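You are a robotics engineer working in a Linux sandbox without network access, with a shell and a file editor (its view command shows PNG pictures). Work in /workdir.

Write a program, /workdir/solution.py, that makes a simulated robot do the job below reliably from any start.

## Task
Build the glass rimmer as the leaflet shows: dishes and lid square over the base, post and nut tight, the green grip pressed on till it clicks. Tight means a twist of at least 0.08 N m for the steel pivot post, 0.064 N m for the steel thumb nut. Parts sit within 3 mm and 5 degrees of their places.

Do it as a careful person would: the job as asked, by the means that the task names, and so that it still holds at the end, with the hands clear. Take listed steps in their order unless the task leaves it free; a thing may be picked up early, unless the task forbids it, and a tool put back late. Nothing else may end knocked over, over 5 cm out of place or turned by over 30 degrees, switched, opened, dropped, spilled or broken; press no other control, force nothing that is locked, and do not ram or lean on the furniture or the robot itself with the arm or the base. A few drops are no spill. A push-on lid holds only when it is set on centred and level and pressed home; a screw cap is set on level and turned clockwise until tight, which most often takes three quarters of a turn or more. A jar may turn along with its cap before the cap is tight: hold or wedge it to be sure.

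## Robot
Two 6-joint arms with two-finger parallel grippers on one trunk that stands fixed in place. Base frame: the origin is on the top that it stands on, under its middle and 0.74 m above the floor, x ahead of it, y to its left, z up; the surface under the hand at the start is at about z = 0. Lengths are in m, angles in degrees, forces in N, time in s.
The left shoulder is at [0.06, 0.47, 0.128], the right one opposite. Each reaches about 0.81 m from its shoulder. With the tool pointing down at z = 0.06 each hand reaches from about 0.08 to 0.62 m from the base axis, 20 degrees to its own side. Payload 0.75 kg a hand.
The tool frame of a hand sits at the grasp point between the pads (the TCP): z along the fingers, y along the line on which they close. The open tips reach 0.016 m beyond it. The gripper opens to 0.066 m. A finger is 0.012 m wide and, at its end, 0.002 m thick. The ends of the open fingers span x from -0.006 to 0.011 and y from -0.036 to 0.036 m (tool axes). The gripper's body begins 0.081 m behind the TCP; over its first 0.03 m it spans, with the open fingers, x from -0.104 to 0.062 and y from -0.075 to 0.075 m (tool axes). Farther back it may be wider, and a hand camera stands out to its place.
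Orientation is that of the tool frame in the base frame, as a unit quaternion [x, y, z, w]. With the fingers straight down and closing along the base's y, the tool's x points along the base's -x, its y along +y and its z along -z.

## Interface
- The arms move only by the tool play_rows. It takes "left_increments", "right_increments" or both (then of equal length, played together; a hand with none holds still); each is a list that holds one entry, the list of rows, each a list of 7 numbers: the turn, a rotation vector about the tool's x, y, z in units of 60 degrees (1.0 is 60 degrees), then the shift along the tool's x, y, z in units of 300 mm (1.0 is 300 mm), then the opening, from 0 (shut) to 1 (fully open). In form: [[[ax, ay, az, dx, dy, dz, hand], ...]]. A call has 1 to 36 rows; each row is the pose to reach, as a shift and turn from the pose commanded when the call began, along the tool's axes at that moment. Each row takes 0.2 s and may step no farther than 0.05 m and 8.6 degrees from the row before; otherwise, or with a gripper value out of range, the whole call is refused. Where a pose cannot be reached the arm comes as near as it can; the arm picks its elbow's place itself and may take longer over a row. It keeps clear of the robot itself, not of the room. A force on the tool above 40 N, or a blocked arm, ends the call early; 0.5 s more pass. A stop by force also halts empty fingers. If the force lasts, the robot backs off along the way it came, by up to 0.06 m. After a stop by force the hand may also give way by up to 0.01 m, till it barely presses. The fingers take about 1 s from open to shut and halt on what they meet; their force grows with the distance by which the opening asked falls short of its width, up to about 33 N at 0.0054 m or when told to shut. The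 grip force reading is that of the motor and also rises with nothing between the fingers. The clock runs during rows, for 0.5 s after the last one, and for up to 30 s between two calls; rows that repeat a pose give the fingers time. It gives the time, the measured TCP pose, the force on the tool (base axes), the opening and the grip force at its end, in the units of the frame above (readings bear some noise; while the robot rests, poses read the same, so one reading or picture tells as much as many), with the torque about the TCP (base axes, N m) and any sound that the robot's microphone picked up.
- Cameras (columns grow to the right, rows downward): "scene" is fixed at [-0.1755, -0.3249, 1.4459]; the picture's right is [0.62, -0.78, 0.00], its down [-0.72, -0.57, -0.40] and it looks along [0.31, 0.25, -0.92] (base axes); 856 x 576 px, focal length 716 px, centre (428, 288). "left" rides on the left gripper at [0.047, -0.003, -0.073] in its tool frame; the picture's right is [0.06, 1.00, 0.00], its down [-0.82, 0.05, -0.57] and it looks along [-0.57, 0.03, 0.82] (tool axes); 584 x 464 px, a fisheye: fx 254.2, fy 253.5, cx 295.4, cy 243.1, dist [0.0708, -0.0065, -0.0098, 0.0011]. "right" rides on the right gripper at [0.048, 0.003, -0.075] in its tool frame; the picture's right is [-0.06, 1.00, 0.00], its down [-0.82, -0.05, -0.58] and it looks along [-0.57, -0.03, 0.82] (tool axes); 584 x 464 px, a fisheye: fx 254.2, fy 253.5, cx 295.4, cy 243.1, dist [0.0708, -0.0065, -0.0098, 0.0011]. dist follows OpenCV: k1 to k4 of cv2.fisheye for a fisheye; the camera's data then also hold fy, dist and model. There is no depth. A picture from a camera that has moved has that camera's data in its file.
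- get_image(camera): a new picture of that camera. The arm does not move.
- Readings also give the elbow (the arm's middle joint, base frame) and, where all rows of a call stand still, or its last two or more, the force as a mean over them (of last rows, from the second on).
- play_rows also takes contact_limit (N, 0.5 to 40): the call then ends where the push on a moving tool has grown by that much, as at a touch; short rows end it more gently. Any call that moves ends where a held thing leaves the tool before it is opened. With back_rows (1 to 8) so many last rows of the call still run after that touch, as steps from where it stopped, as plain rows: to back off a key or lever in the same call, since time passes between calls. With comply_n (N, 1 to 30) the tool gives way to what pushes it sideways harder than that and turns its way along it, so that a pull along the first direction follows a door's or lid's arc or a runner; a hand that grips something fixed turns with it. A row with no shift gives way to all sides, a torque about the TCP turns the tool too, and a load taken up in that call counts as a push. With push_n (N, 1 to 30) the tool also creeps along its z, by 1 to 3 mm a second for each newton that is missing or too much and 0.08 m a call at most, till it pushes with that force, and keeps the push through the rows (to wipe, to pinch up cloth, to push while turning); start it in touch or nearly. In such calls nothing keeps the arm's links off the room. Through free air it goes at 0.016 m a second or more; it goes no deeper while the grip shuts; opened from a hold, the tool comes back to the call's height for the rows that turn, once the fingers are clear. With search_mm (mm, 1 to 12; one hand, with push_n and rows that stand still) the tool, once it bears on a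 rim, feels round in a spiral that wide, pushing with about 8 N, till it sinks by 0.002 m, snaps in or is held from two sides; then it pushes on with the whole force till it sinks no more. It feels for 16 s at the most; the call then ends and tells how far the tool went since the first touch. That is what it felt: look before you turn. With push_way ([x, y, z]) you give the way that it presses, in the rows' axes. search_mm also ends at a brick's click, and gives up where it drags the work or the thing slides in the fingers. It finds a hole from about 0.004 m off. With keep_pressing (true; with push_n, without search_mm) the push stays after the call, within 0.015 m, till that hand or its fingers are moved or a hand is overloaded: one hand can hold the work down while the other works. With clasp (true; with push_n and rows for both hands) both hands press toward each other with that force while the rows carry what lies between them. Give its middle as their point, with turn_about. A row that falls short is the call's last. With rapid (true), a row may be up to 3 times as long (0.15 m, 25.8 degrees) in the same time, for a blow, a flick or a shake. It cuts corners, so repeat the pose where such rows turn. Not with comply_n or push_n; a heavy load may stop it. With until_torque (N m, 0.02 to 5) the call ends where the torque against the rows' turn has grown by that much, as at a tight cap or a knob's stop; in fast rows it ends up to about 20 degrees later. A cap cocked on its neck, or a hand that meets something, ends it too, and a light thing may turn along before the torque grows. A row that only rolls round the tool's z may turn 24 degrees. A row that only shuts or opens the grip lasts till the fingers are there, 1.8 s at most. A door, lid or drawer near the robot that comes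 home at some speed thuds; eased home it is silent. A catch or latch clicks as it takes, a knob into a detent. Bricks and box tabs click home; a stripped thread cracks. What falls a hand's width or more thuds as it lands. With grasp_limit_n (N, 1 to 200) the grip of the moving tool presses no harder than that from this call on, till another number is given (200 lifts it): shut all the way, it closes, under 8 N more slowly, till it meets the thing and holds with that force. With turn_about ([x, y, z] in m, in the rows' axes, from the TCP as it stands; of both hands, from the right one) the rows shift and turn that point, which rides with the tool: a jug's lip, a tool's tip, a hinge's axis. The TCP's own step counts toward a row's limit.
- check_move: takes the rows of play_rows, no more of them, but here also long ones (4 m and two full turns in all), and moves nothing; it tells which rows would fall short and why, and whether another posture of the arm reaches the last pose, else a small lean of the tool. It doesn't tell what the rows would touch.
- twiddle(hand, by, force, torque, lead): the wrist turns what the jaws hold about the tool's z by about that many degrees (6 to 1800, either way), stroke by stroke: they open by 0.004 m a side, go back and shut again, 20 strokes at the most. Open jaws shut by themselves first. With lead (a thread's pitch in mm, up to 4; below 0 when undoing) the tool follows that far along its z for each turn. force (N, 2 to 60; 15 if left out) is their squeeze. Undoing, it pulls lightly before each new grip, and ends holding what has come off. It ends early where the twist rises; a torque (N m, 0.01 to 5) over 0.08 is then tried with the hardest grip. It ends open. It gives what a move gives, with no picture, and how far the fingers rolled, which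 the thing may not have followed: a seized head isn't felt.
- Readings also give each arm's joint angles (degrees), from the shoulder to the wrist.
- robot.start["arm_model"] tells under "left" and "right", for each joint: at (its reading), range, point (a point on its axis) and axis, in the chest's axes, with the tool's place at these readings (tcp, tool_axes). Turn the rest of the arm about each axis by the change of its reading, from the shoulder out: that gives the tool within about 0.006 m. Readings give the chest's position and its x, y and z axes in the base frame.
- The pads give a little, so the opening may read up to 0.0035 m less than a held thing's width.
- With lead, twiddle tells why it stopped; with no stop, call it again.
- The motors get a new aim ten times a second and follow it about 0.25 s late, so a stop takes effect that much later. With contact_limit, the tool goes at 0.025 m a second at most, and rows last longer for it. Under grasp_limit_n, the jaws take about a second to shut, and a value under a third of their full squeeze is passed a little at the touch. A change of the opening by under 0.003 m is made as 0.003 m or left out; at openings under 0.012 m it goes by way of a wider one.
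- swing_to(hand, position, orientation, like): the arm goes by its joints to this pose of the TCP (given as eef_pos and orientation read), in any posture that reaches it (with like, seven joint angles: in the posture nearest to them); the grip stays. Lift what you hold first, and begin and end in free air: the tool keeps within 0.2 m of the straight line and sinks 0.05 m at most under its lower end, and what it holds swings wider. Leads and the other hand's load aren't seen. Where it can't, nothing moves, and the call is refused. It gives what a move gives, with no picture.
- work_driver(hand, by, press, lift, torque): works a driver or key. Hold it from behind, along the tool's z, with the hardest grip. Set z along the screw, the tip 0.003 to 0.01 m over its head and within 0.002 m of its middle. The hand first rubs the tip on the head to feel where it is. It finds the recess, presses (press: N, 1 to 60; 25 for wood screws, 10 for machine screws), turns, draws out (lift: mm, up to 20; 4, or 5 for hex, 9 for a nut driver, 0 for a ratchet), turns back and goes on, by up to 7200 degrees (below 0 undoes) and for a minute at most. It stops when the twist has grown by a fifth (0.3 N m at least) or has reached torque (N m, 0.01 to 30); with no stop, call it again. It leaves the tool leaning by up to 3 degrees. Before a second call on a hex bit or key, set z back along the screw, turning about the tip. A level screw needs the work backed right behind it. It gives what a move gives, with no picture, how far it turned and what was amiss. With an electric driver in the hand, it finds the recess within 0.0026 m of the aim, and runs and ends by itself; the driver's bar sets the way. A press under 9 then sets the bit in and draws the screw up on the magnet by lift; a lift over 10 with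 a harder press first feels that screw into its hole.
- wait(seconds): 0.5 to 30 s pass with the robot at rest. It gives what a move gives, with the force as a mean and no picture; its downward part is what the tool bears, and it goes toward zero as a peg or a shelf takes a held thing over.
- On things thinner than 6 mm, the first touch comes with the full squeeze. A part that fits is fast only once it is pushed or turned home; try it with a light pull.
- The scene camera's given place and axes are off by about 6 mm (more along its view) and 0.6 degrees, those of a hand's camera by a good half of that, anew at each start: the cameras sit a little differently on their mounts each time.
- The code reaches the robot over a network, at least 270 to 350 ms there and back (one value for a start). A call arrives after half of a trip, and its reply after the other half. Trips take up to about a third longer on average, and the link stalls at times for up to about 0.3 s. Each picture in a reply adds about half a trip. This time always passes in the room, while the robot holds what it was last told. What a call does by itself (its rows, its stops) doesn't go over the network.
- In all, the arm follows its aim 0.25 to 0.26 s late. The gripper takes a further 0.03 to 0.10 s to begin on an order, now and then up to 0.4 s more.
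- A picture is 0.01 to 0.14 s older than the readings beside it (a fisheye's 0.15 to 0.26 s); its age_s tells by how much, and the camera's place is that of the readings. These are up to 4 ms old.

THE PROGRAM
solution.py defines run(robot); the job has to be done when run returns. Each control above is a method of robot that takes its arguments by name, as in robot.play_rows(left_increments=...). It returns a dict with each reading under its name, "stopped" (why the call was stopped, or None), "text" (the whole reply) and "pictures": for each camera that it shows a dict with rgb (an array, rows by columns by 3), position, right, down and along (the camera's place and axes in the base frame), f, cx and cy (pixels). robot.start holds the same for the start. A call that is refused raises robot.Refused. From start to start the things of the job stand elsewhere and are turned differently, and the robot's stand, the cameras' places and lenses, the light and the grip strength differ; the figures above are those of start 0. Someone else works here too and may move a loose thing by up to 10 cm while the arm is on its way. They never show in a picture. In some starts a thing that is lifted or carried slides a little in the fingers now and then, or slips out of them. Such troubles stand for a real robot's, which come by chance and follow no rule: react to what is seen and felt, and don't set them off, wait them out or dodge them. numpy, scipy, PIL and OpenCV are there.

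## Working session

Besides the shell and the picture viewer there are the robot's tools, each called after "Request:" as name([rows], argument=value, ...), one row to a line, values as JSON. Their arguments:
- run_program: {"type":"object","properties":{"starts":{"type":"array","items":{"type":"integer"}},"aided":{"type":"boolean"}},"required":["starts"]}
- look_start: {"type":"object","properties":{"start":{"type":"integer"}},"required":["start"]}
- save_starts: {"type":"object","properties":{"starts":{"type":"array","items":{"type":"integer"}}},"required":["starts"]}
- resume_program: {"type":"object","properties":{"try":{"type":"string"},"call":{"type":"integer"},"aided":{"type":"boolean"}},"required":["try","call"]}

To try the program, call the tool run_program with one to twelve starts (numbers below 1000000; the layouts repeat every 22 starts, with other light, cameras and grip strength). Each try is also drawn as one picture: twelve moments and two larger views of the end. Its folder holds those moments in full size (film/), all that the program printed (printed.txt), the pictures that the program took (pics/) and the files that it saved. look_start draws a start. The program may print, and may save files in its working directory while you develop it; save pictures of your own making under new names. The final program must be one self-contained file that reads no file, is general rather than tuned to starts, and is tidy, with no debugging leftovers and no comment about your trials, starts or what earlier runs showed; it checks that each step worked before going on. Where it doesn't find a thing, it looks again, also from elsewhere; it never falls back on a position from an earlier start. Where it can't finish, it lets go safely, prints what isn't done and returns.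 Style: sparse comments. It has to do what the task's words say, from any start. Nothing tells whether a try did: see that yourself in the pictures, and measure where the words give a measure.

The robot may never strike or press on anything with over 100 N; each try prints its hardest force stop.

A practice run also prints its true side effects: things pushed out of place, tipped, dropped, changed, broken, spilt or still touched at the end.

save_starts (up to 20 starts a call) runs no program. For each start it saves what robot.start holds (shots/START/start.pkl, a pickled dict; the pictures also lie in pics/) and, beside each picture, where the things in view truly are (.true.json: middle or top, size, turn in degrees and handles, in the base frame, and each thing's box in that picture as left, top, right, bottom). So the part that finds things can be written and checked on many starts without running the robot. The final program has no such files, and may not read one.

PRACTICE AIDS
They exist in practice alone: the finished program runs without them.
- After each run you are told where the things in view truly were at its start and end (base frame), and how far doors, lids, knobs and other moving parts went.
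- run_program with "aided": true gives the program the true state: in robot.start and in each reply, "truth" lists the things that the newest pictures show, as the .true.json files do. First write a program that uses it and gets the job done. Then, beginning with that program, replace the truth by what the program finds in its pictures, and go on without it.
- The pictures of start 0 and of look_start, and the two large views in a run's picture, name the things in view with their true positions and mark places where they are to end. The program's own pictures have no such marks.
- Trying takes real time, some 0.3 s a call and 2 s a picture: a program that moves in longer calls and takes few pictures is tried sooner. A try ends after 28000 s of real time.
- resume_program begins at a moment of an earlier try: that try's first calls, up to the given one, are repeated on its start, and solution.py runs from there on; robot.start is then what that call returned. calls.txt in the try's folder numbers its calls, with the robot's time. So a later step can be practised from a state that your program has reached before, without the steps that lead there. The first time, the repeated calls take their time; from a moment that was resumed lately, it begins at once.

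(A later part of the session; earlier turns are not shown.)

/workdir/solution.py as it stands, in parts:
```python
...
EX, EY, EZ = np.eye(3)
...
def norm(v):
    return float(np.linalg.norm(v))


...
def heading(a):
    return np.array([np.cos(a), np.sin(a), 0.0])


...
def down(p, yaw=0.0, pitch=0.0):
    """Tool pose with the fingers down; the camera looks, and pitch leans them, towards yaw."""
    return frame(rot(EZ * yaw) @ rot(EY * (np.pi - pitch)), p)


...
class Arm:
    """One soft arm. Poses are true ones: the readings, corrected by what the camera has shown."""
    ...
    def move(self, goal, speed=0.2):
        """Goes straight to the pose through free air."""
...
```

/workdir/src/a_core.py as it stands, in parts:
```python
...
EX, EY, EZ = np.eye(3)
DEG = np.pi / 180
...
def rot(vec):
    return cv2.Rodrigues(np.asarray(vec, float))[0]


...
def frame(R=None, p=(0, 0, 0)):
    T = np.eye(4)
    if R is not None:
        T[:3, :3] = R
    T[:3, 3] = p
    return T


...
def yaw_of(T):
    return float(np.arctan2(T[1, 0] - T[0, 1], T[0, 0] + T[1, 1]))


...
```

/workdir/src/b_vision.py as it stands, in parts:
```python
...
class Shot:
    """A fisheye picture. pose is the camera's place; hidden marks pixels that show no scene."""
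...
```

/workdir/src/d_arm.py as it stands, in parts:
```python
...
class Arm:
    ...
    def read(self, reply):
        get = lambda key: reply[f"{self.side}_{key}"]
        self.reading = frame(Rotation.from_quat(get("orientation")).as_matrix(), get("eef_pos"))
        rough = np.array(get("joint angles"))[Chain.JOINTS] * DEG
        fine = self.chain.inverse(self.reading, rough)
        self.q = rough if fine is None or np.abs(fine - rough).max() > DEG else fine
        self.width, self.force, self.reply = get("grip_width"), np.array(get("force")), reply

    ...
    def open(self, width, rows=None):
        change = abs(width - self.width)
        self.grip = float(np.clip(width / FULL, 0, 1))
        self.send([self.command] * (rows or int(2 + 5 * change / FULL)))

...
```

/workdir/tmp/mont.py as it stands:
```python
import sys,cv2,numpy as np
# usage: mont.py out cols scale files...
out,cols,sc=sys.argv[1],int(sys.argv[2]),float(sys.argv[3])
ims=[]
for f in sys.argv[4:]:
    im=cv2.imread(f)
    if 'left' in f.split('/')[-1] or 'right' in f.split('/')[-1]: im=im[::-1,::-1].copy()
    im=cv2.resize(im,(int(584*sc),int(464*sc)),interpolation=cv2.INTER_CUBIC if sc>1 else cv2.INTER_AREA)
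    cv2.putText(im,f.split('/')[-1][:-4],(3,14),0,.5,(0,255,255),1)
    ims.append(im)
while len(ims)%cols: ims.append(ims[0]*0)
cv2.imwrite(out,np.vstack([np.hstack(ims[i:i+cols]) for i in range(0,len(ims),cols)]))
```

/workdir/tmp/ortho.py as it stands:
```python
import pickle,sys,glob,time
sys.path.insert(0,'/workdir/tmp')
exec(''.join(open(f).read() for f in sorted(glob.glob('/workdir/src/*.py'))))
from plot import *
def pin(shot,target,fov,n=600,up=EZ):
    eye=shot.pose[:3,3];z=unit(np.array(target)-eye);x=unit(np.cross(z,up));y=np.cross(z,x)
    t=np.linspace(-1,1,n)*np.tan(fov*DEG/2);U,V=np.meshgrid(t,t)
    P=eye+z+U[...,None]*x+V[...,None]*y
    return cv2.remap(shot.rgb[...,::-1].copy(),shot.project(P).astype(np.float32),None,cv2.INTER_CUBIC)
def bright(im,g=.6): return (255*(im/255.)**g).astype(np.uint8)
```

Request:
run_program(starts=[17], aided=true)

```text
start 17: the program ran to its end; ended at 153 s after 69 calls; force stops 0; side effects: none; picture: runs/010_start17/film.png
truly, at the start (base frame, m): black rimmer base middle [0.251, -0.021, 0.013], turned -148.0 degrees; yellow sponge ring middle [0.489, -0.465, 0.018], turned 120.0 degrees; white salt dish middle [0.177, -0.264, 0.018], turned 58.0 degrees; brass spacer middle [0.42, 0.253, 0.015], turned 1.0 degrees; pink sugar dish middle [0.409, 0.37, 0.02], turned -89.0 degrees; brass spacer middle [0.272, 0.19, 0.015], turned 16.0 degrees; red spice dish middle [0.231, 0.453, 0.02], turned 83.0 degrees; brass spacer middle [0.194, 0.226, 0.015], turned -172.0 degrees; black rimmer lid middle [0.455, -0.272, 0.022], turned -139.0 degrees; steel pivot post middle [0.306, -0.446, 0.062], turned 179.0 degrees; steel thumb nut middle [0.466, 0.247, 0.018], turned -1.0 degrees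; green lid grip middle [0.204, -0.439, 0.019], turned 11.0 degrees; left rimmer board middle [0.332, 0.313, 0.005], turned -89.0 degrees; right rimmer board middle [0.347, -0.352, 0.011], turned -91.0 degrees; red t-shirt middle [0.429, -0.732, 0.042], its own corners (two of the hem, then the upper outer ends) [[0.306, -0.734, 0.004], [0.444, -0.712, 0.001], [0.337, -0.858, 0.002], [0.356, -0.67, 0.001]], the middle of its top edge [0.558, -0.762, 0.004], 13% lying open; rimmer leaflet middle [0.607, 0.367, 0.133], turned -89.0 degrees
truly, at the end (base frame, m): black rimmer base middle [0.251, -0.021, 0.013], turned -148.0 degrees; yellow sponge ring middle [0.489, -0.465, 0.018], turned 120.0 degrees; white salt dish middle [0.177, -0.264, 0.018], turned 58.0 degrees; brass spacer middle [0.42, 0.253, 0.015], turned 1.0 degrees; pink sugar dish middle [0.409, 0.37, 0.02], turned -89.0 degrees; brass spacer middle [0.272, 0.19, 0.015], turned 16.0 degrees; red spice dish middle [0.231, 0.453, 0.02], turned 83.0 degrees; brass spacer middle [0.194, 0.226, 0.015], turned -172.0 degrees; black rimmer lid middle [0.455, -0.272, 0.022], turned -139.0 degrees; steel pivot post middle [0.306, -0.446, 0.062], turned 179.0 degrees; steel thumb nut middle [0.466, 0.247, 0.018], turned -1.0 degrees; green lid grip middle [0.204, -0.439, 0.019], turned 11.0 degrees; left rimmer board middle [0.332, 0.313, 0.005], turned -89.0 degrees; right rimmer board middle [0.347, -0.352, 0.011], turned -91.0 degrees; rimmer leaflet middle [0.607, 0.367, 0.133], turned -89.0 degrees
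```

```bash
cd /workdir && python - <<'E'
exec(open('/workdir/tmp/geo.py').read())
S,LOG,B=pickle.load(open('runs/010_start17/log.pkl','rb'))
for b in B: print(b[0],b[1],b[2][:3]*1e3,b[2][3:]/DEG,'->',b[3][:3]*1e3,b[3][3:]/DEG,b[4],round(b[5]),b[6]/DEG,b[7]/DEG)
E
python tmp/mont.py tmp/a.png 4 .75 $(ls runs/010_start17/pics/*.png | grep -v 000_)
```

```text
left 0 [-1.4  1.2  4.6] [-0.46  0.11 -0.  ] -> [-0.2 -1.   1.7] [-0.34  0.34 -0.23] False 10 [-0.04 -0.78  0.29  0.33 -0.06 -0.21] [0.28 0.61 0.29 0.15 0.11 0.29]
left 1 [-0.7 -0.9  0.8] [-0.46  0.11 -0.11] -> [0.  0.3 1.4] [0.11 0.34 0.23] True 3 [-0.04 -0.85  0.35  0.43  0.02 -0.27] [0.28 0.64 0.32 0.19 0.08 0.31]
left 2 [-0.6 -1.4 -1. ] [-0.34  0.34  0.34] -> [ 0.1 -0.6  0.2] [-0.11  0.34 -0.23] True 2 [-0.04 -0.8   0.34  0.43 -0.06 -0.32] [0.28 0.66 0.31 0.19 0.11 0.29]
right 0 [-0.4  0.5  6.8] [ 1.15 -0.11  0.11] -> [ 0.5 -0.4 -0.2] [-0.23  0.11 -0.11] True 5 [-0.08 -1.3  -0.15  0.8   0.07 -0.24] [0.25 0.63 0.45 0.14 0.25 0.3 ]
right 1 [-0.7  0.9 -2.1] [-0.34  0.23  0.  ] -> [-0.5 -0.7 -1.4] [-0.23  0.11 -0.11] False 11 [-0.11 -1.17 -0.15  0.8   0.08 -0.27] [0.26 0.68 0.45 0.14 0.16 0.32]
right 2 [-0.9  1.2 -0.6] [ 0.    0.23 -0.23] -> [-0.2  0.  -0.3] [-0.34  0.11 -0.23] True 6 [ 0.03 -1.06 -0.28  0.8   0.13 -0.36] [0.26 0.72 0.4  0.14 0.14 0.23]
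```

View /workdir/tmp/a.png

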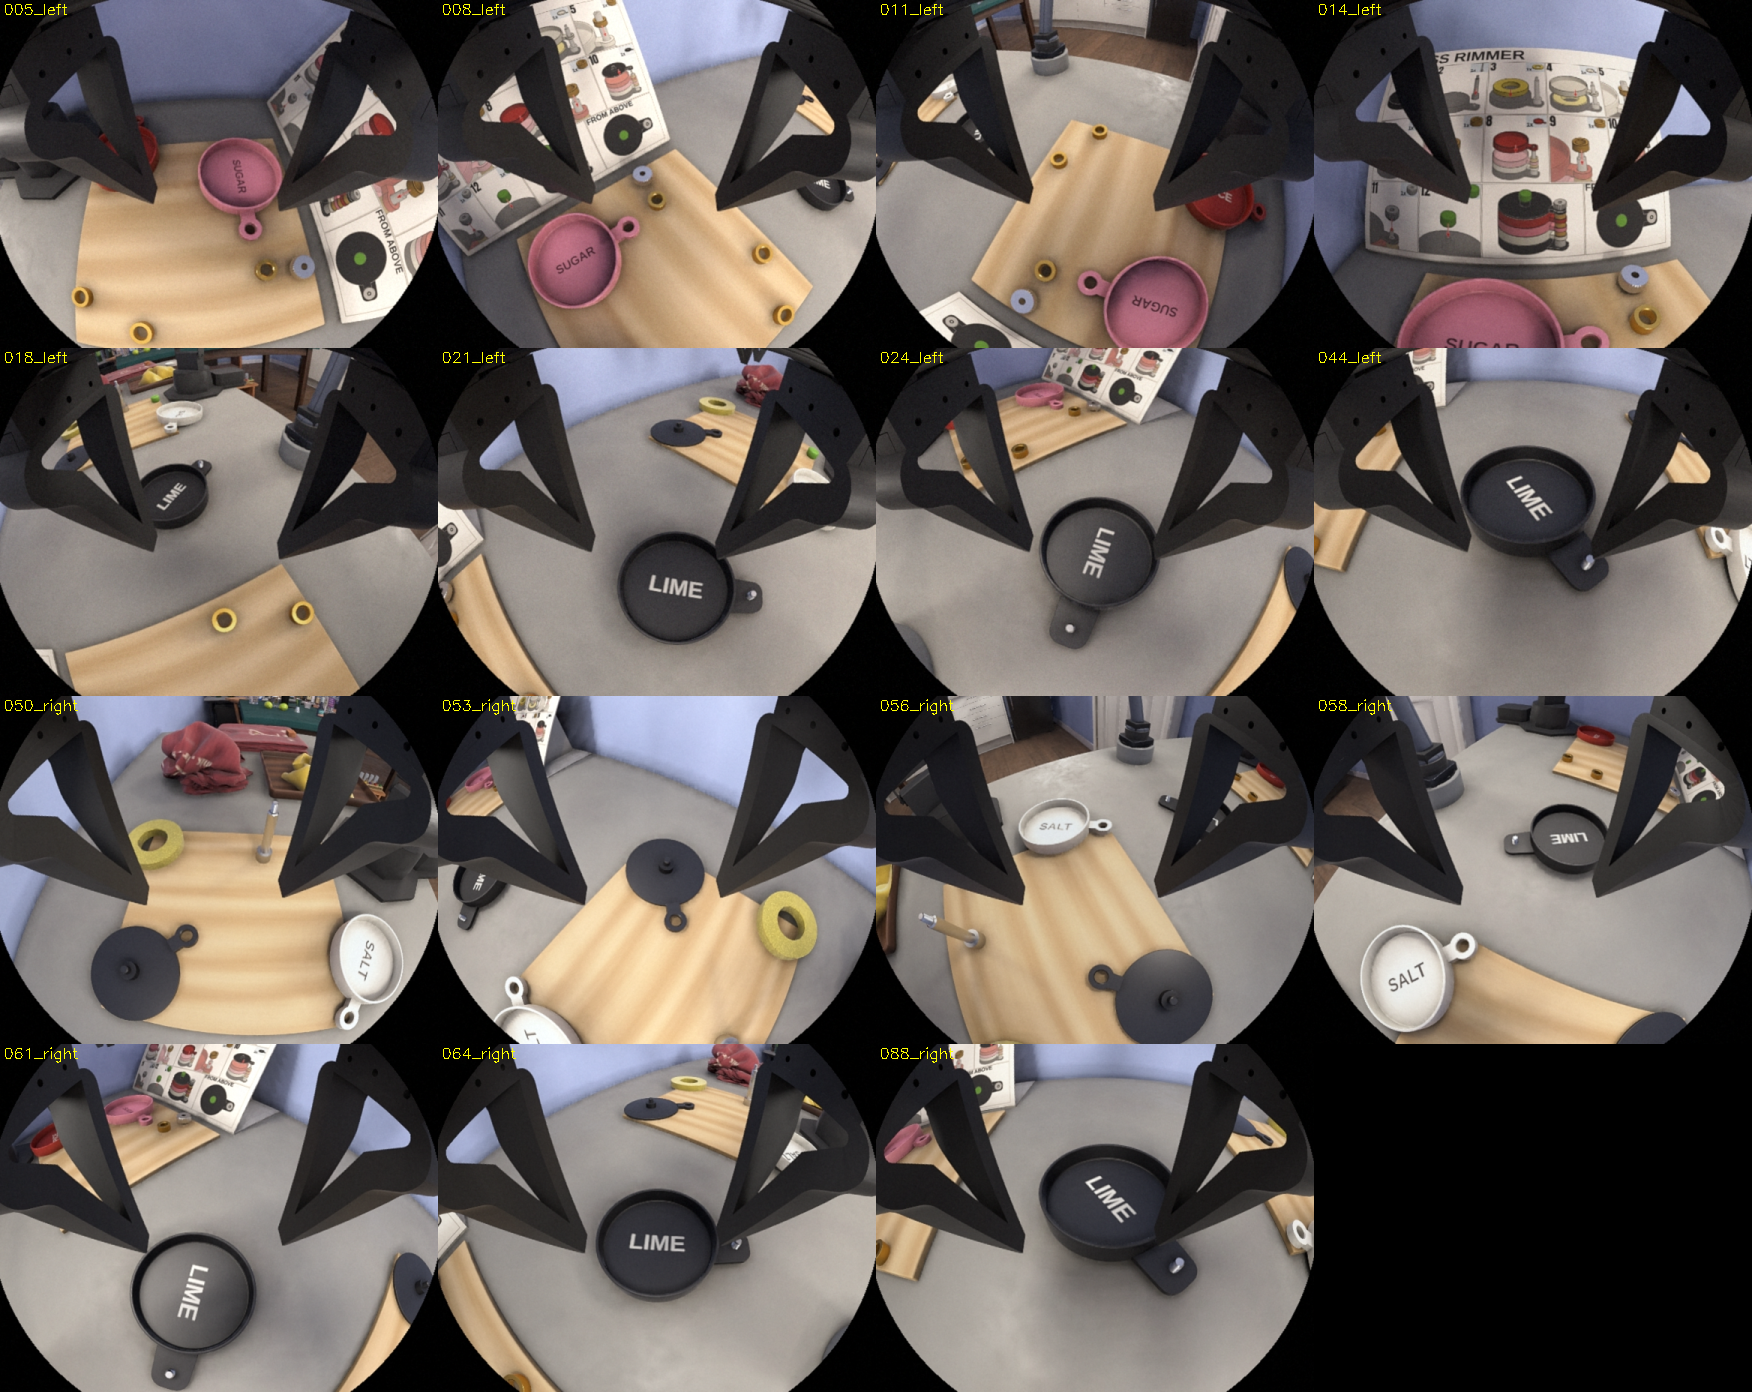

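```bash
cd /workdir && cat > tmp/exp.py <<'E'

import pickle
np.set_printoptions(precision=2,suppress=True,linewidth=170)
def run(robot):
    LOG=[];B=[]
    A={h:Arm(robot,h) for h in('left','right')}
    def pic(a,tag):
        r=robot.get_image(camera=a.side); LOG.append(dict(tag=tag,side=a.side,pic=dict(r['pictures'][a.side]),q=a.q,T=a.reading,g=a.width,truth=r['truth']))
    TT=robot.start['truth'];T={x['name']:x for x in TT}
    def close(a,x,views):
        p=np.array(x['centre'])*[1,1,0];d=p-a.chain.points[0];az=np.arctan2(d[1],d[0])
        if norm(d[:2])<.2: return
        for back,z,dy,pitch in views:
            a.move(down(p-heading(az+dy)*back+EZ*z,az+dy,pitch));pic(a,x['name'])
    try:
      A['right'].move(down([.36,-.3,.19]));A['left'].move(down([.36,.3,.19]))
      for h,sg in(('left',1),('right',-1)):
        a=A[h]
        for p,yaw in(((.35,.35),140),((.38,.3),20),((.36,.28),-100),((.26,.2),150)):
            a.move(down([p[0],p[1]*sg,.18],(yaw if yaw!=150 else -200)*sg*DEG));pic(a,'survey')
        if sg>0:
            sp=sorted([x for x in TT if 'spacer' in x['name']],key=lambda x:x['centre'][0])
            close(a,sp[0],[(-.02,.11,0,0),(0,.07,1.5,0),(.01,.07,-1.2,0),(0,.12,0,0)])
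            close(a,T['steel thumb nut'],[(-.02,.11,0,0),(0,.07,-.5,0),(0,.12,0,0)])
        else:
            close(a,T['steel pivot post'],[(-.03,.18,1.,0),(0,.16,0,0),(.04,.15,-1.3,0),(.05,.15,-1.5,.5),(0,.18,-1,0)])
            if 'green lid grip' in T: close(a,T['green lid grip'],[(0,.17,0,0)])
        a.move(down([.28,.1*sg,.18],-sg*.8))
        a.move(down([.28,.02*sg,.14],-sg*.8));pic(a,'centre')
        a.move(down([.24,-.02*sg,.12],sg*.9));pic(a,'centre')
        a.move(down([.24,.0,.08],-sg*2.2));pic(a,'centre')
        a.move(down([.25,.1*sg,.16]));a.move(down([.36,.3*sg,.19]))
    except Trouble as e: print(e)
    finally:
      pickle.dump((dict(robot.start),LOG,B),open('log.pkl','wb'))
E
cat src/*.py tmp/exp.py > solution.py
```

```text
(no output)
```

Request:
run_program(starts=[16], aided=true)

```text
start 16: the program ran to its end; ended at 190 s after 64 calls; force stops 0; side effects: none; picture: runs/011_start16/film.png
truly, at the start (base frame, m): black rimmer base middle [0.212, -0.027, 0.013], turned -49.0 degrees; yellow sponge ring middle [0.487, -0.441, 0.018], turned 103.0 degrees; white salt dish middle [0.22, -0.286, 0.02], turned -159.0 degrees; brass spacer middle [0.319, 0.244, 0.015], turned -57.0 degrees; pink sugar dish middle [0.426, 0.385, 0.02], turned -90.0 degrees; brass spacer middle [0.327, 0.199, 0.015], turned 89.0 degrees; red spice dish middle [0.27, 0.385, 0.02], turned -90.0 degrees; brass spacer middle [0.253, 0.216, 0.015], turned -143.0 degrees; black rimmer lid middle [0.427, -0.279, 0.022], turned -86.0 degrees; steel pivot post middle [0.322, -0.45, 0.062], turned -176.0 degrees; steel thumb nut middle [0.185, 0.208, 0.013], turned -80.0 degrees; green lid grip middle [0.369, -0.468, 0.019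], turned 97.0 degrees; left rimmer board middle [0.348, 0.328, 0.005], turned -90.0 degrees; right rimmer board middle [0.355, -0.352, 0.011], turned -86.0 degrees; rimmer leaflet middle [0.616, 0.383, 0.133], turned -90.0 degrees
truly, at the end (base frame, m): black rimmer base middle [0.212, -0.027, 0.013], turned -49.0 degrees; yellow sponge ring middle [0.487, -0.441, 0.018], turned 103.0 degrees; white salt dish middle [0.22, -0.286, 0.02], turned -159.0 degrees; brass spacer middle [0.319, 0.244, 0.015], turned -57.0 degrees; pink sugar dish middle [0.426, 0.385, 0.02], turned -90.0 degrees; brass spacer middle [0.327, 0.199, 0.015], turned 89.0 degrees; red spice dish middle [0.27, 0.385, 0.02], turned -90.0 degrees; brass spacer middle [0.253, 0.216, 0.015], turned -143.0 degrees; black rimmer lid middle [0.427, -0.279, 0.022], turned -86.0 degrees; steel pivot post middle [0.322, -0.45, 0.062], turned -176.0 degrees; steel thumb nut middle [0.185, 0.208, 0.013], turned -80.0 degrees; green lid grip middle [0.369, -0.468, 0.019], turned 97.0 degrees; right rimmer board middle [0.355, -0.352, 0.011], turned -86.0 degrees; left rimmer board middle [0.348, 0.328, 0.005], turned -90.0 degrees; rimmer leaflet middle [0.616, 0.383, 0.133], turned -90.0 degrees
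```

Request:
run_program(starts=[0,4,10,13,42,31], aided=true)

```text
start 0: the program ran to its end; ended at 184 s after 64 calls; force stops 0; side effects: none; picture: runs/012_start0/film.png
truly, at the start (base frame, m): black rimmer base middle [0.263, 0.028, 0.013], turned 144.0 degrees; yellow sponge ring middle [0.453, -0.416, 0.018], turned -59.0 degrees; white salt dish middle [0.182, -0.336, 0.019], turned 179.0 degrees; brass spacer middle [0.48, 0.288, 0.015], turned -90.0 degrees; pink sugar dish middle [0.411, 0.427, 0.02], turned -87.0 degrees; brass spacer middle [0.293, 0.231, 0.015], turned -86.0 degrees; red spice dish middle [0.256, 0.418, 0.02], turned -87.0 degrees; brass spacer middle [0.183, 0.227, 0.012], turned -14.0 degrees; black rimmer lid middle [0.378, -0.191, 0.022], turned 72.0 degrees; steel pivot post middle [0.319, -0.45, 0.062], turned -175.0 degrees; steel thumb nut middle [0.237, 0.216, 0.018], turned 139.0 degrees; green lid grip middle [0.339, -0.399, 0.019], turned -161.0 degrees; left rimmer board middle [0.337, 0.366, 0.005], turned -87.0 degrees; right rimmer board middle [0.351, -0.352, 0.011], turned -85.0 degrees; rimmer leaflet middle [0.616, 0.383, 0.133], turned -90.0 degrees
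truly, at the end (base frame, m): black rimmer base middle [0.263, 0.028, 0.013], turned 144.0 degrees; yellow sponge ring middle [0.453, -0.416, 0.018], turned -59.0 degrees; white salt dish middle [0.182, -0.336, 0.019], turned 179.0 degrees; brass spacer middle [0.48, 0.288, 0.015], turned -90.0 degrees; pink sugar dish middle [0.411, 0.427, 0.02], turned -87.0 degrees; brass spacer middle [0.293, 0.231, 0.015], turned -86.0 degrees; red spice dish middle [0.256, 0.418, 0.02], turned -87.0 degrees; brass spacer middle [0.183, 0.227, 0.012], turned -14.0 degrees; black rimmer lid middle [0.378, -0.191, 0.022], turned 72.0 degrees; steel pivot post middle [0.319, -0.45, 0.062], turned -175.0 degrees; steel thumb nut middle [0.237, 0.216, 0.018], turned 139.0 degrees; green lid grip middle [0.339, -0.399, 0.019], turned -161.0 degrees; right rimmer board middle [0.351, -0.352, 0.011], turned -85.0 degrees; left rimmer board middle [0.337, 0.366, 0.005], turned -87.0 degrees; rimmer leaflet middle [0.616, 0.383, 0.133], turned -90.0 degrees

start 4: the program ran to its end; ended at 184 s after 64 calls; force stops 0; side effects: none; picture: runs/012_start4/film.png
truly, at the start (base frame, m): black rimmer base middle [0.227, 0.005, 0.013], turned -7.0 degrees; yellow sponge ring middle [0.404, -0.458, 0.018], turned -2.0 degrees; white salt dish middle [0.231, -0.275, 0.02], turned 148.0 degrees; brass spacer middle [0.287, 0.313, 0.015], turned 121.0 degrees; pink sugar dish middle [0.408, 0.387, 0.02], turned -86.0 degrees; brass spacer middle [0.288, 0.204, 0.015], turned -43.0 degrees; red spice dish middle [0.227, 0.444, 0.02], turned -136.0 degrees; brass spacer middle [0.182, 0.196, 0.013], turned 59.0 degrees; black rimmer lid middle [0.457, -0.272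, 0.022], turned -29.0 degrees; steel pivot post middle [0.293, -0.448, 0.062], turned -178.0 degrees; steel thumb nut middle [0.401, 0.227, 0.018], turned -41.0 degrees; green lid grip middle [0.518, -0.441, 0.01], turned 141.0 degrees; left rimmer board middle [0.334, 0.325, 0.005], turned -86.0 degrees; rimmer leaflet middle [0.616, 0.383, 0.133], turned -90.0 degrees; right rimmer board middle [0.33, -0.352, 0.011], turned -88.0 degrees
truly, at the end (base frame, m): black rimmer base middle [0.227, 0.005, 0.013], turned -7.0 degrees; yellow sponge ring middle [0.404, -0.458, 0.018], turned -2.0 degrees; white salt dish middle [0.231, -0.275, 0.02], turned 148.0 degrees; brass spacer middle [0.287, 0.313, 0.015], turned 121.0 degrees; pink sugar dish middle [0.408, 0.387, 0.02], turned -86.0 degrees; brass spacer middle [0.288, 0.204, 0.015], turned -43.0 degrees; red spice dish middle [0.227, 0.444, 0.02], turned -136.0 degrees; brass spacer middle [0.182, 0.196, 0.013], turned 59.0 degrees; black rimmer lid middle [0.457, -0.272, 0.022], turned -29.0 degrees; steel pivot post middle [0.293, -0.448, 0.062], turned -178.0 degrees; steel thumb nut middle [0.401, 0.227, 0.018], turned -41.0 degrees; green lid grip middle [0.518, -0.441, 0.01], turned 141.0 degrees; right rimmer board middle [0.33, -0.352, 0.011], turned -88.0 degrees; left rimmer board middle [0.334, 0.325, 0.005], turned -86.0 degrees; rimmer leaflet middle [0.616, 0.383, 0.133], turned -90.0 degrees

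start 10: the program ran to its end; ended at 182 s after 62 calls; force stops 0; side effects: none; picture: runs/012_start10/film.png
truly, at the start (base frame, m): black rimmer base middle [0.285, -0.008, 0.013], turned -63.0 degrees; yellow sponge ring middle [0.508, -0.421, 0.018], turned 109.0 degrees; white salt dish middle [0.105, -0.265, 0.011], turned 94.0 degrees; brass spacer middle [0.291, 0.186, 0.015], turned 142.0 degrees; pink sugar dish middle [0.418, 0.382, 0.02], turned 81.0 degrees; brass spacer middle [0.297, 0.264, 0.015], turned -119.0 degrees; red spice dish middle [0.27, 0.385, 0.02], turned -90.0 degrees; brass spacer middle [0.238, 0.233, 0.015], turned 180.0 degrees; black rimmer lid middle [0.469, -0.224, 0.022], turned 112.0 degrees; steel pivot post middle [0.323, -0.422, 0.062], turned -179.0 degrees; steel thumb nut middle [0.383, 0.221, 0.018], turned 108.0 degrees; green lid grip middle [0.185, -0.453, 0.014], turned -89.0 degrees; right rimmer board middle [0.361, -0.327, 0.011], turned -89.0 degrees; left rimmer board middle [0.348, 0.328, 0.005], turned -90.0 degrees; rimmer leaflet middle [0.616, 0.383, 0.133], turned -90.0 degrees
truly, at the end (base frame, m): black rimmer base middle [0.285, -0.008, 0.013], turned -63.0 degrees; yellow sponge ring middle [0.508, -0.421, 0.018], turned 109.0 degrees; white salt dish middle [0.105, -0.265, 0.011], turned 94.0 degrees; brass spacer middle [0.291, 0.186, 0.015], turned 142.0 degrees; pink sugar dish middle [0.418, 0.382, 0.02], turned 81.0 degrees; brass spacer middle [0.297, 0.264, 0.015], turned -119.0 degrees; red spice dish middle [0.27, 0.385, 0.02], turned -90.0 degrees; brass spacer middle [0.238, 0.233, 0.015], turned 180.0 degrees; black rimmer lid middle [0.469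, -0.224, 0.022], turned 112.0 degrees; steel pivot post middle [0.323, -0.422, 0.062], turned -179.0 degrees; steel thumb nut middle [0.383, 0.221, 0.018], turned 108.0 degrees; green lid grip middle [0.185, -0.453, 0.014], turned -89.0 degrees; right rimmer board middle [0.361, -0.327, 0.011], turned -89.0 degrees; left rimmer board middle [0.348, 0.328, 0.005], turned -90.0 degrees; rimmer leaflet middle [0.616, 0.383, 0.133], turned -90.0 degrees

start 13: the program ran to its end; ended at 184 s after 64 calls; force stops 0; side effects: none; picture: runs/012_start13/film.png
truly, at the start (base frame, m): black rimmer base middle [0.264, 0.031, 0.013], turned -106.0 degrees; yellow sponge ring middle [0.476, -0.45, 0.018], turned 32.0 degrees; white salt dish middle [0.132, -0.295, 0.016], turned -177.0 degrees; brass spacer middle [0.359, 0.19, 0.015], turned 30.0 degrees; pink sugar dish middle [0.426, 0.385, 0.02], turned -90.0 degrees; brass spacer middle [0.331, 0.26, 0.015], turned 28.0 degrees; red spice dish middle [0.263, 0.444, 0.02], turned 175.0 degrees; brass spacer middle [0.188, 0.189, 0.012], turned -144.0 degrees; black rimmer lid middle [0.397, -0.232, 0.022], turned -17.0 degrees; steel pivot post middle [0.307, -0.433, 0.062], turned -177.0 degrees; steel thumb nut middle [0.27, 0.185, 0.018], turned 17.0 degrees; green lid grip middle [0.359, -0.455, 0.019], turned -8.0 degrees; left rimmer board middle [0.348, 0.328, 0.005], turned -90.0 degrees; rimmer leaflet middle [0.616, 0.383, 0.133], turned -90.0 degrees; right rimmer board middle [0.341, -0.336, 0.011], turned -87.0 degrees
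truly, at the end (base frame, m): black rimmer base middle [0.264, 0.031, 0.013], turned -106.0 degrees; yellow sponge ring middle [0.476, -0.45, 0.018], turned 32.0 degrees; white salt dish middle [0.132, -0.295, 0.016], turned -177.0 degrees; brass spacer middle [0.359, 0.19, 0.015], turned 30.0 degrees; pink sugar dish middle [0.426, 0.385, 0.02], turned -90.0 degrees; brass spacer middle [0.331, 0.26, 0.015], turned 28.0 degrees; red spice dish middle [0.263, 0.444, 0.02], turned 175.0 degrees; brass spacer middle [0.188, 0.189, 0.012], turned -144.0 degrees; black rimmer lid middle [0.397, -0.232, 0.022], turned -17.0 degrees; steel pivot post middle [0.307, -0.433, 0.062], turned -177.0 degrees; steel thumb nut middle [0.27, 0.185, 0.018], turned 17.0 degrees; green lid grip middle [0.359, -0.455, 0.019], turned -8.0 degrees; right rimmer board middle [0.341, -0.336, 0.011], turned -87.0 degrees; left rimmer board middle [0.348, 0.328, 0.005], turned -90.0 degrees; rimmer leaflet middle [0.616, 0.383, 0.133], turned -90.0 degrees

start 42: the program ran to its end; ended at 187 s after 64 calls; force stops 0; side effects: none; picture: runs/012_start42/film.png
truly, at the start (base frame, m): black rimmer base middle [0.246, -0.039, 0.013], turned -40.0 degrees; yellow sponge ring middle [0.462, -0.461, 0.018], turned -163.0 degrees; white salt dish middle [0.222, -0.266, 0.02], turned 1.0 degrees; brass spacer middle [0.396, 0.277, 0.015], turned -115.0 degrees; pink sugar dish middle [0.426, 0.385, 0.02], turned -90.0 degrees; brass spacer middle [0.257, 0.191, 0.015], turned -171.0 degrees; red spice dish middle [0.234, 0.423, 0.02], turned -111.0 degrees; brass spacer middle [0.184, 0.24, 0.011], turned 57.0 degrees; black rimmer lid middle [0.502,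 -0.236, 0.022], turned -49.0 degrees; steel pivot post middle [0.315, -0.45, 0.062], turned -179.0 degrees; steel thumb nut middle [0.466, 0.22, 0.018], turned 154.0 degrees; green lid grip middle [0.35, -0.337, 0.019], turned 36.0 degrees; left rimmer board middle [0.348, 0.328, 0.005], turned -90.0 degrees; right rimmer board middle [0.353, -0.354, 0.011], turned -89.0 degrees; rimmer leaflet middle [0.616, 0.383, 0.133], turned -90.0 degrees
truly, at the end (base frame, m): black rimmer base middle [0.246, -0.039, 0.013], turned -40.0 degrees; yellow sponge ring middle [0.462, -0.461, 0.018], turned -163.0 degrees; white salt dish middle [0.222, -0.266, 0.02], turned 1.0 degrees; brass spacer middle [0.396, 0.277, 0.015], turned -115.0 degrees; pink sugar dish middle [0.426, 0.385, 0.02], turned -90.0 degrees; brass spacer middle [0.257, 0.191, 0.015], turned -171.0 degrees; red spice dish middle [0.234, 0.423, 0.02], turned -111.0 degrees; brass spacer middle [0.184, 0.24, 0.011], turned 57.0 degrees; black rimmer lid middle [0.502, -0.236, 0.022], turned -49.0 degrees; steel pivot post middle [0.315, -0.45, 0.062], turned -179.0 degrees; steel thumb nut middle [0.466, 0.22, 0.018], turned 154.0 degrees; green lid grip middle [0.35, -0.337, 0.019], turned 36.0 degrees; left rimmer board middle [0.348, 0.328, 0.005], turned -90.0 degrees; right rimmer board middle [0.353, -0.354, 0.011], turned -89.0 degrees; rimmer leaflet middle [0.616, 0.383, 0.133], turned -90.0 degrees

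start 31: the program ran to its end; ended at 185 s after 64 calls; force stops 0; side effects: none; picture: runs/012_start31/film.png
truly, at the start (base frame, m): black rimmer base middle [0.315, 0.041, 0.013], turned -100.0 degrees; yellow sponge ring middle [0.472, -0.456, 0.018], turned 0.0 degrees; white salt dish middle [0.203, -0.315, 0.02], turned 102.0 degrees; brass spacer middle [0.318, 0.286, 0.015], turned 113.0 degrees; pink sugar dish middle [0.426, 0.403, 0.02], turned -90.0 degrees; brass spacer middle [0.314, 0.21, 0.015], turned -103.0 degrees; red spice dish middle [0.27, 0.404, 0.02], turned -90.0 degrees; brass spacer middle [0.189, 0.191, 0.011], turned 170.0 degrees; black rimmer lid middle [0.515, -0.26, 0.021], turned -127.0 degrees; steel pivot post middle [0.306, -0.442, 0.062], turned 179.0 degrees; steel thumb nut middle [0.403, 0.26, 0.018], turned -152.0 degrees; green lid grip middle [0.384, -0.449, 0.019], turned -89.0 degrees; left rimmer board middle [0.348, 0.347, 0.005], turned -90.0 degrees; rimmer leaflet middle [0.616, 0.383, 0.133], turned -90.0 degrees; right rimmer board middle [0.347, -0.348, 0.011], turned -91.0 degrees
truly, at the end (base frame, m): black rimmer base middle [0.315, 0.041, 0.013], turned -100.0 degrees; yellow sponge ring middle [0.472, -0.456, 0.018], turned 0.0 degrees; white salt dish middle [0.203, -0.315, 0.02], turned 102.0 degrees; brass spacer middle [0.318, 0.286, 0.015], turned 113.0 degrees; pink sugar dish middle [0.426, 0.403, 0.02], turned -90.0 degrees; brass spacer middle [0.314, 0.21, 0.015], turned -103.0 degrees; red spice dish middle [0.27, 0.404, 0.02], turned -90.0 degrees; brass spacer middle [0.189, 0.191, 0.011], turned 170.0 degrees; black rimmer lid middle [0.515, -0.26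, 0.021], turned -127.0 degrees; steel pivot post middle [0.306, -0.442, 0.062], turned 179.0 degrees; steel thumb nut middle [0.403, 0.26, 0.018], turned -152.0 degrees; green lid grip middle [0.384, -0.449, 0.019], turned -89.0 degrees; right rimmer board middle [0.347, -0.348, 0.011], turned -91.0 degrees; left rimmer board middle [0.348, 0.347, 0.005], turned -90.0 degrees; rimmer leaflet middle [0.616, 0.383, 0.133], turned -90.0 degrees
```

```bash
cd /workdir
python - <<'E'
exec(open('/workdir/tmp/geo.py').read())
ims=[]
for r in('011_start16','012_start0','012_start4','012_start42'):
    S,LOG,B=pickle.load(open(f'runs/{r}/log.pkl','rb'));T={x['name']:x for x in S['truth']};row=[]
    for e in LOG:
        if e['tag']=='steel pivot post':
            s=Shot(e['pic']);row.append(pin(s,np.array(T[e['tag']]['centre'])+[0,0,.01],50,360,heading(yaw_of(e['T']@frame(rot(EY*np.pi))))))
    ims.append(np.hstack(row))
cv2.imwrite('tmp/a.png',np.vstack(ims))
E
```

```text
(no output)
```

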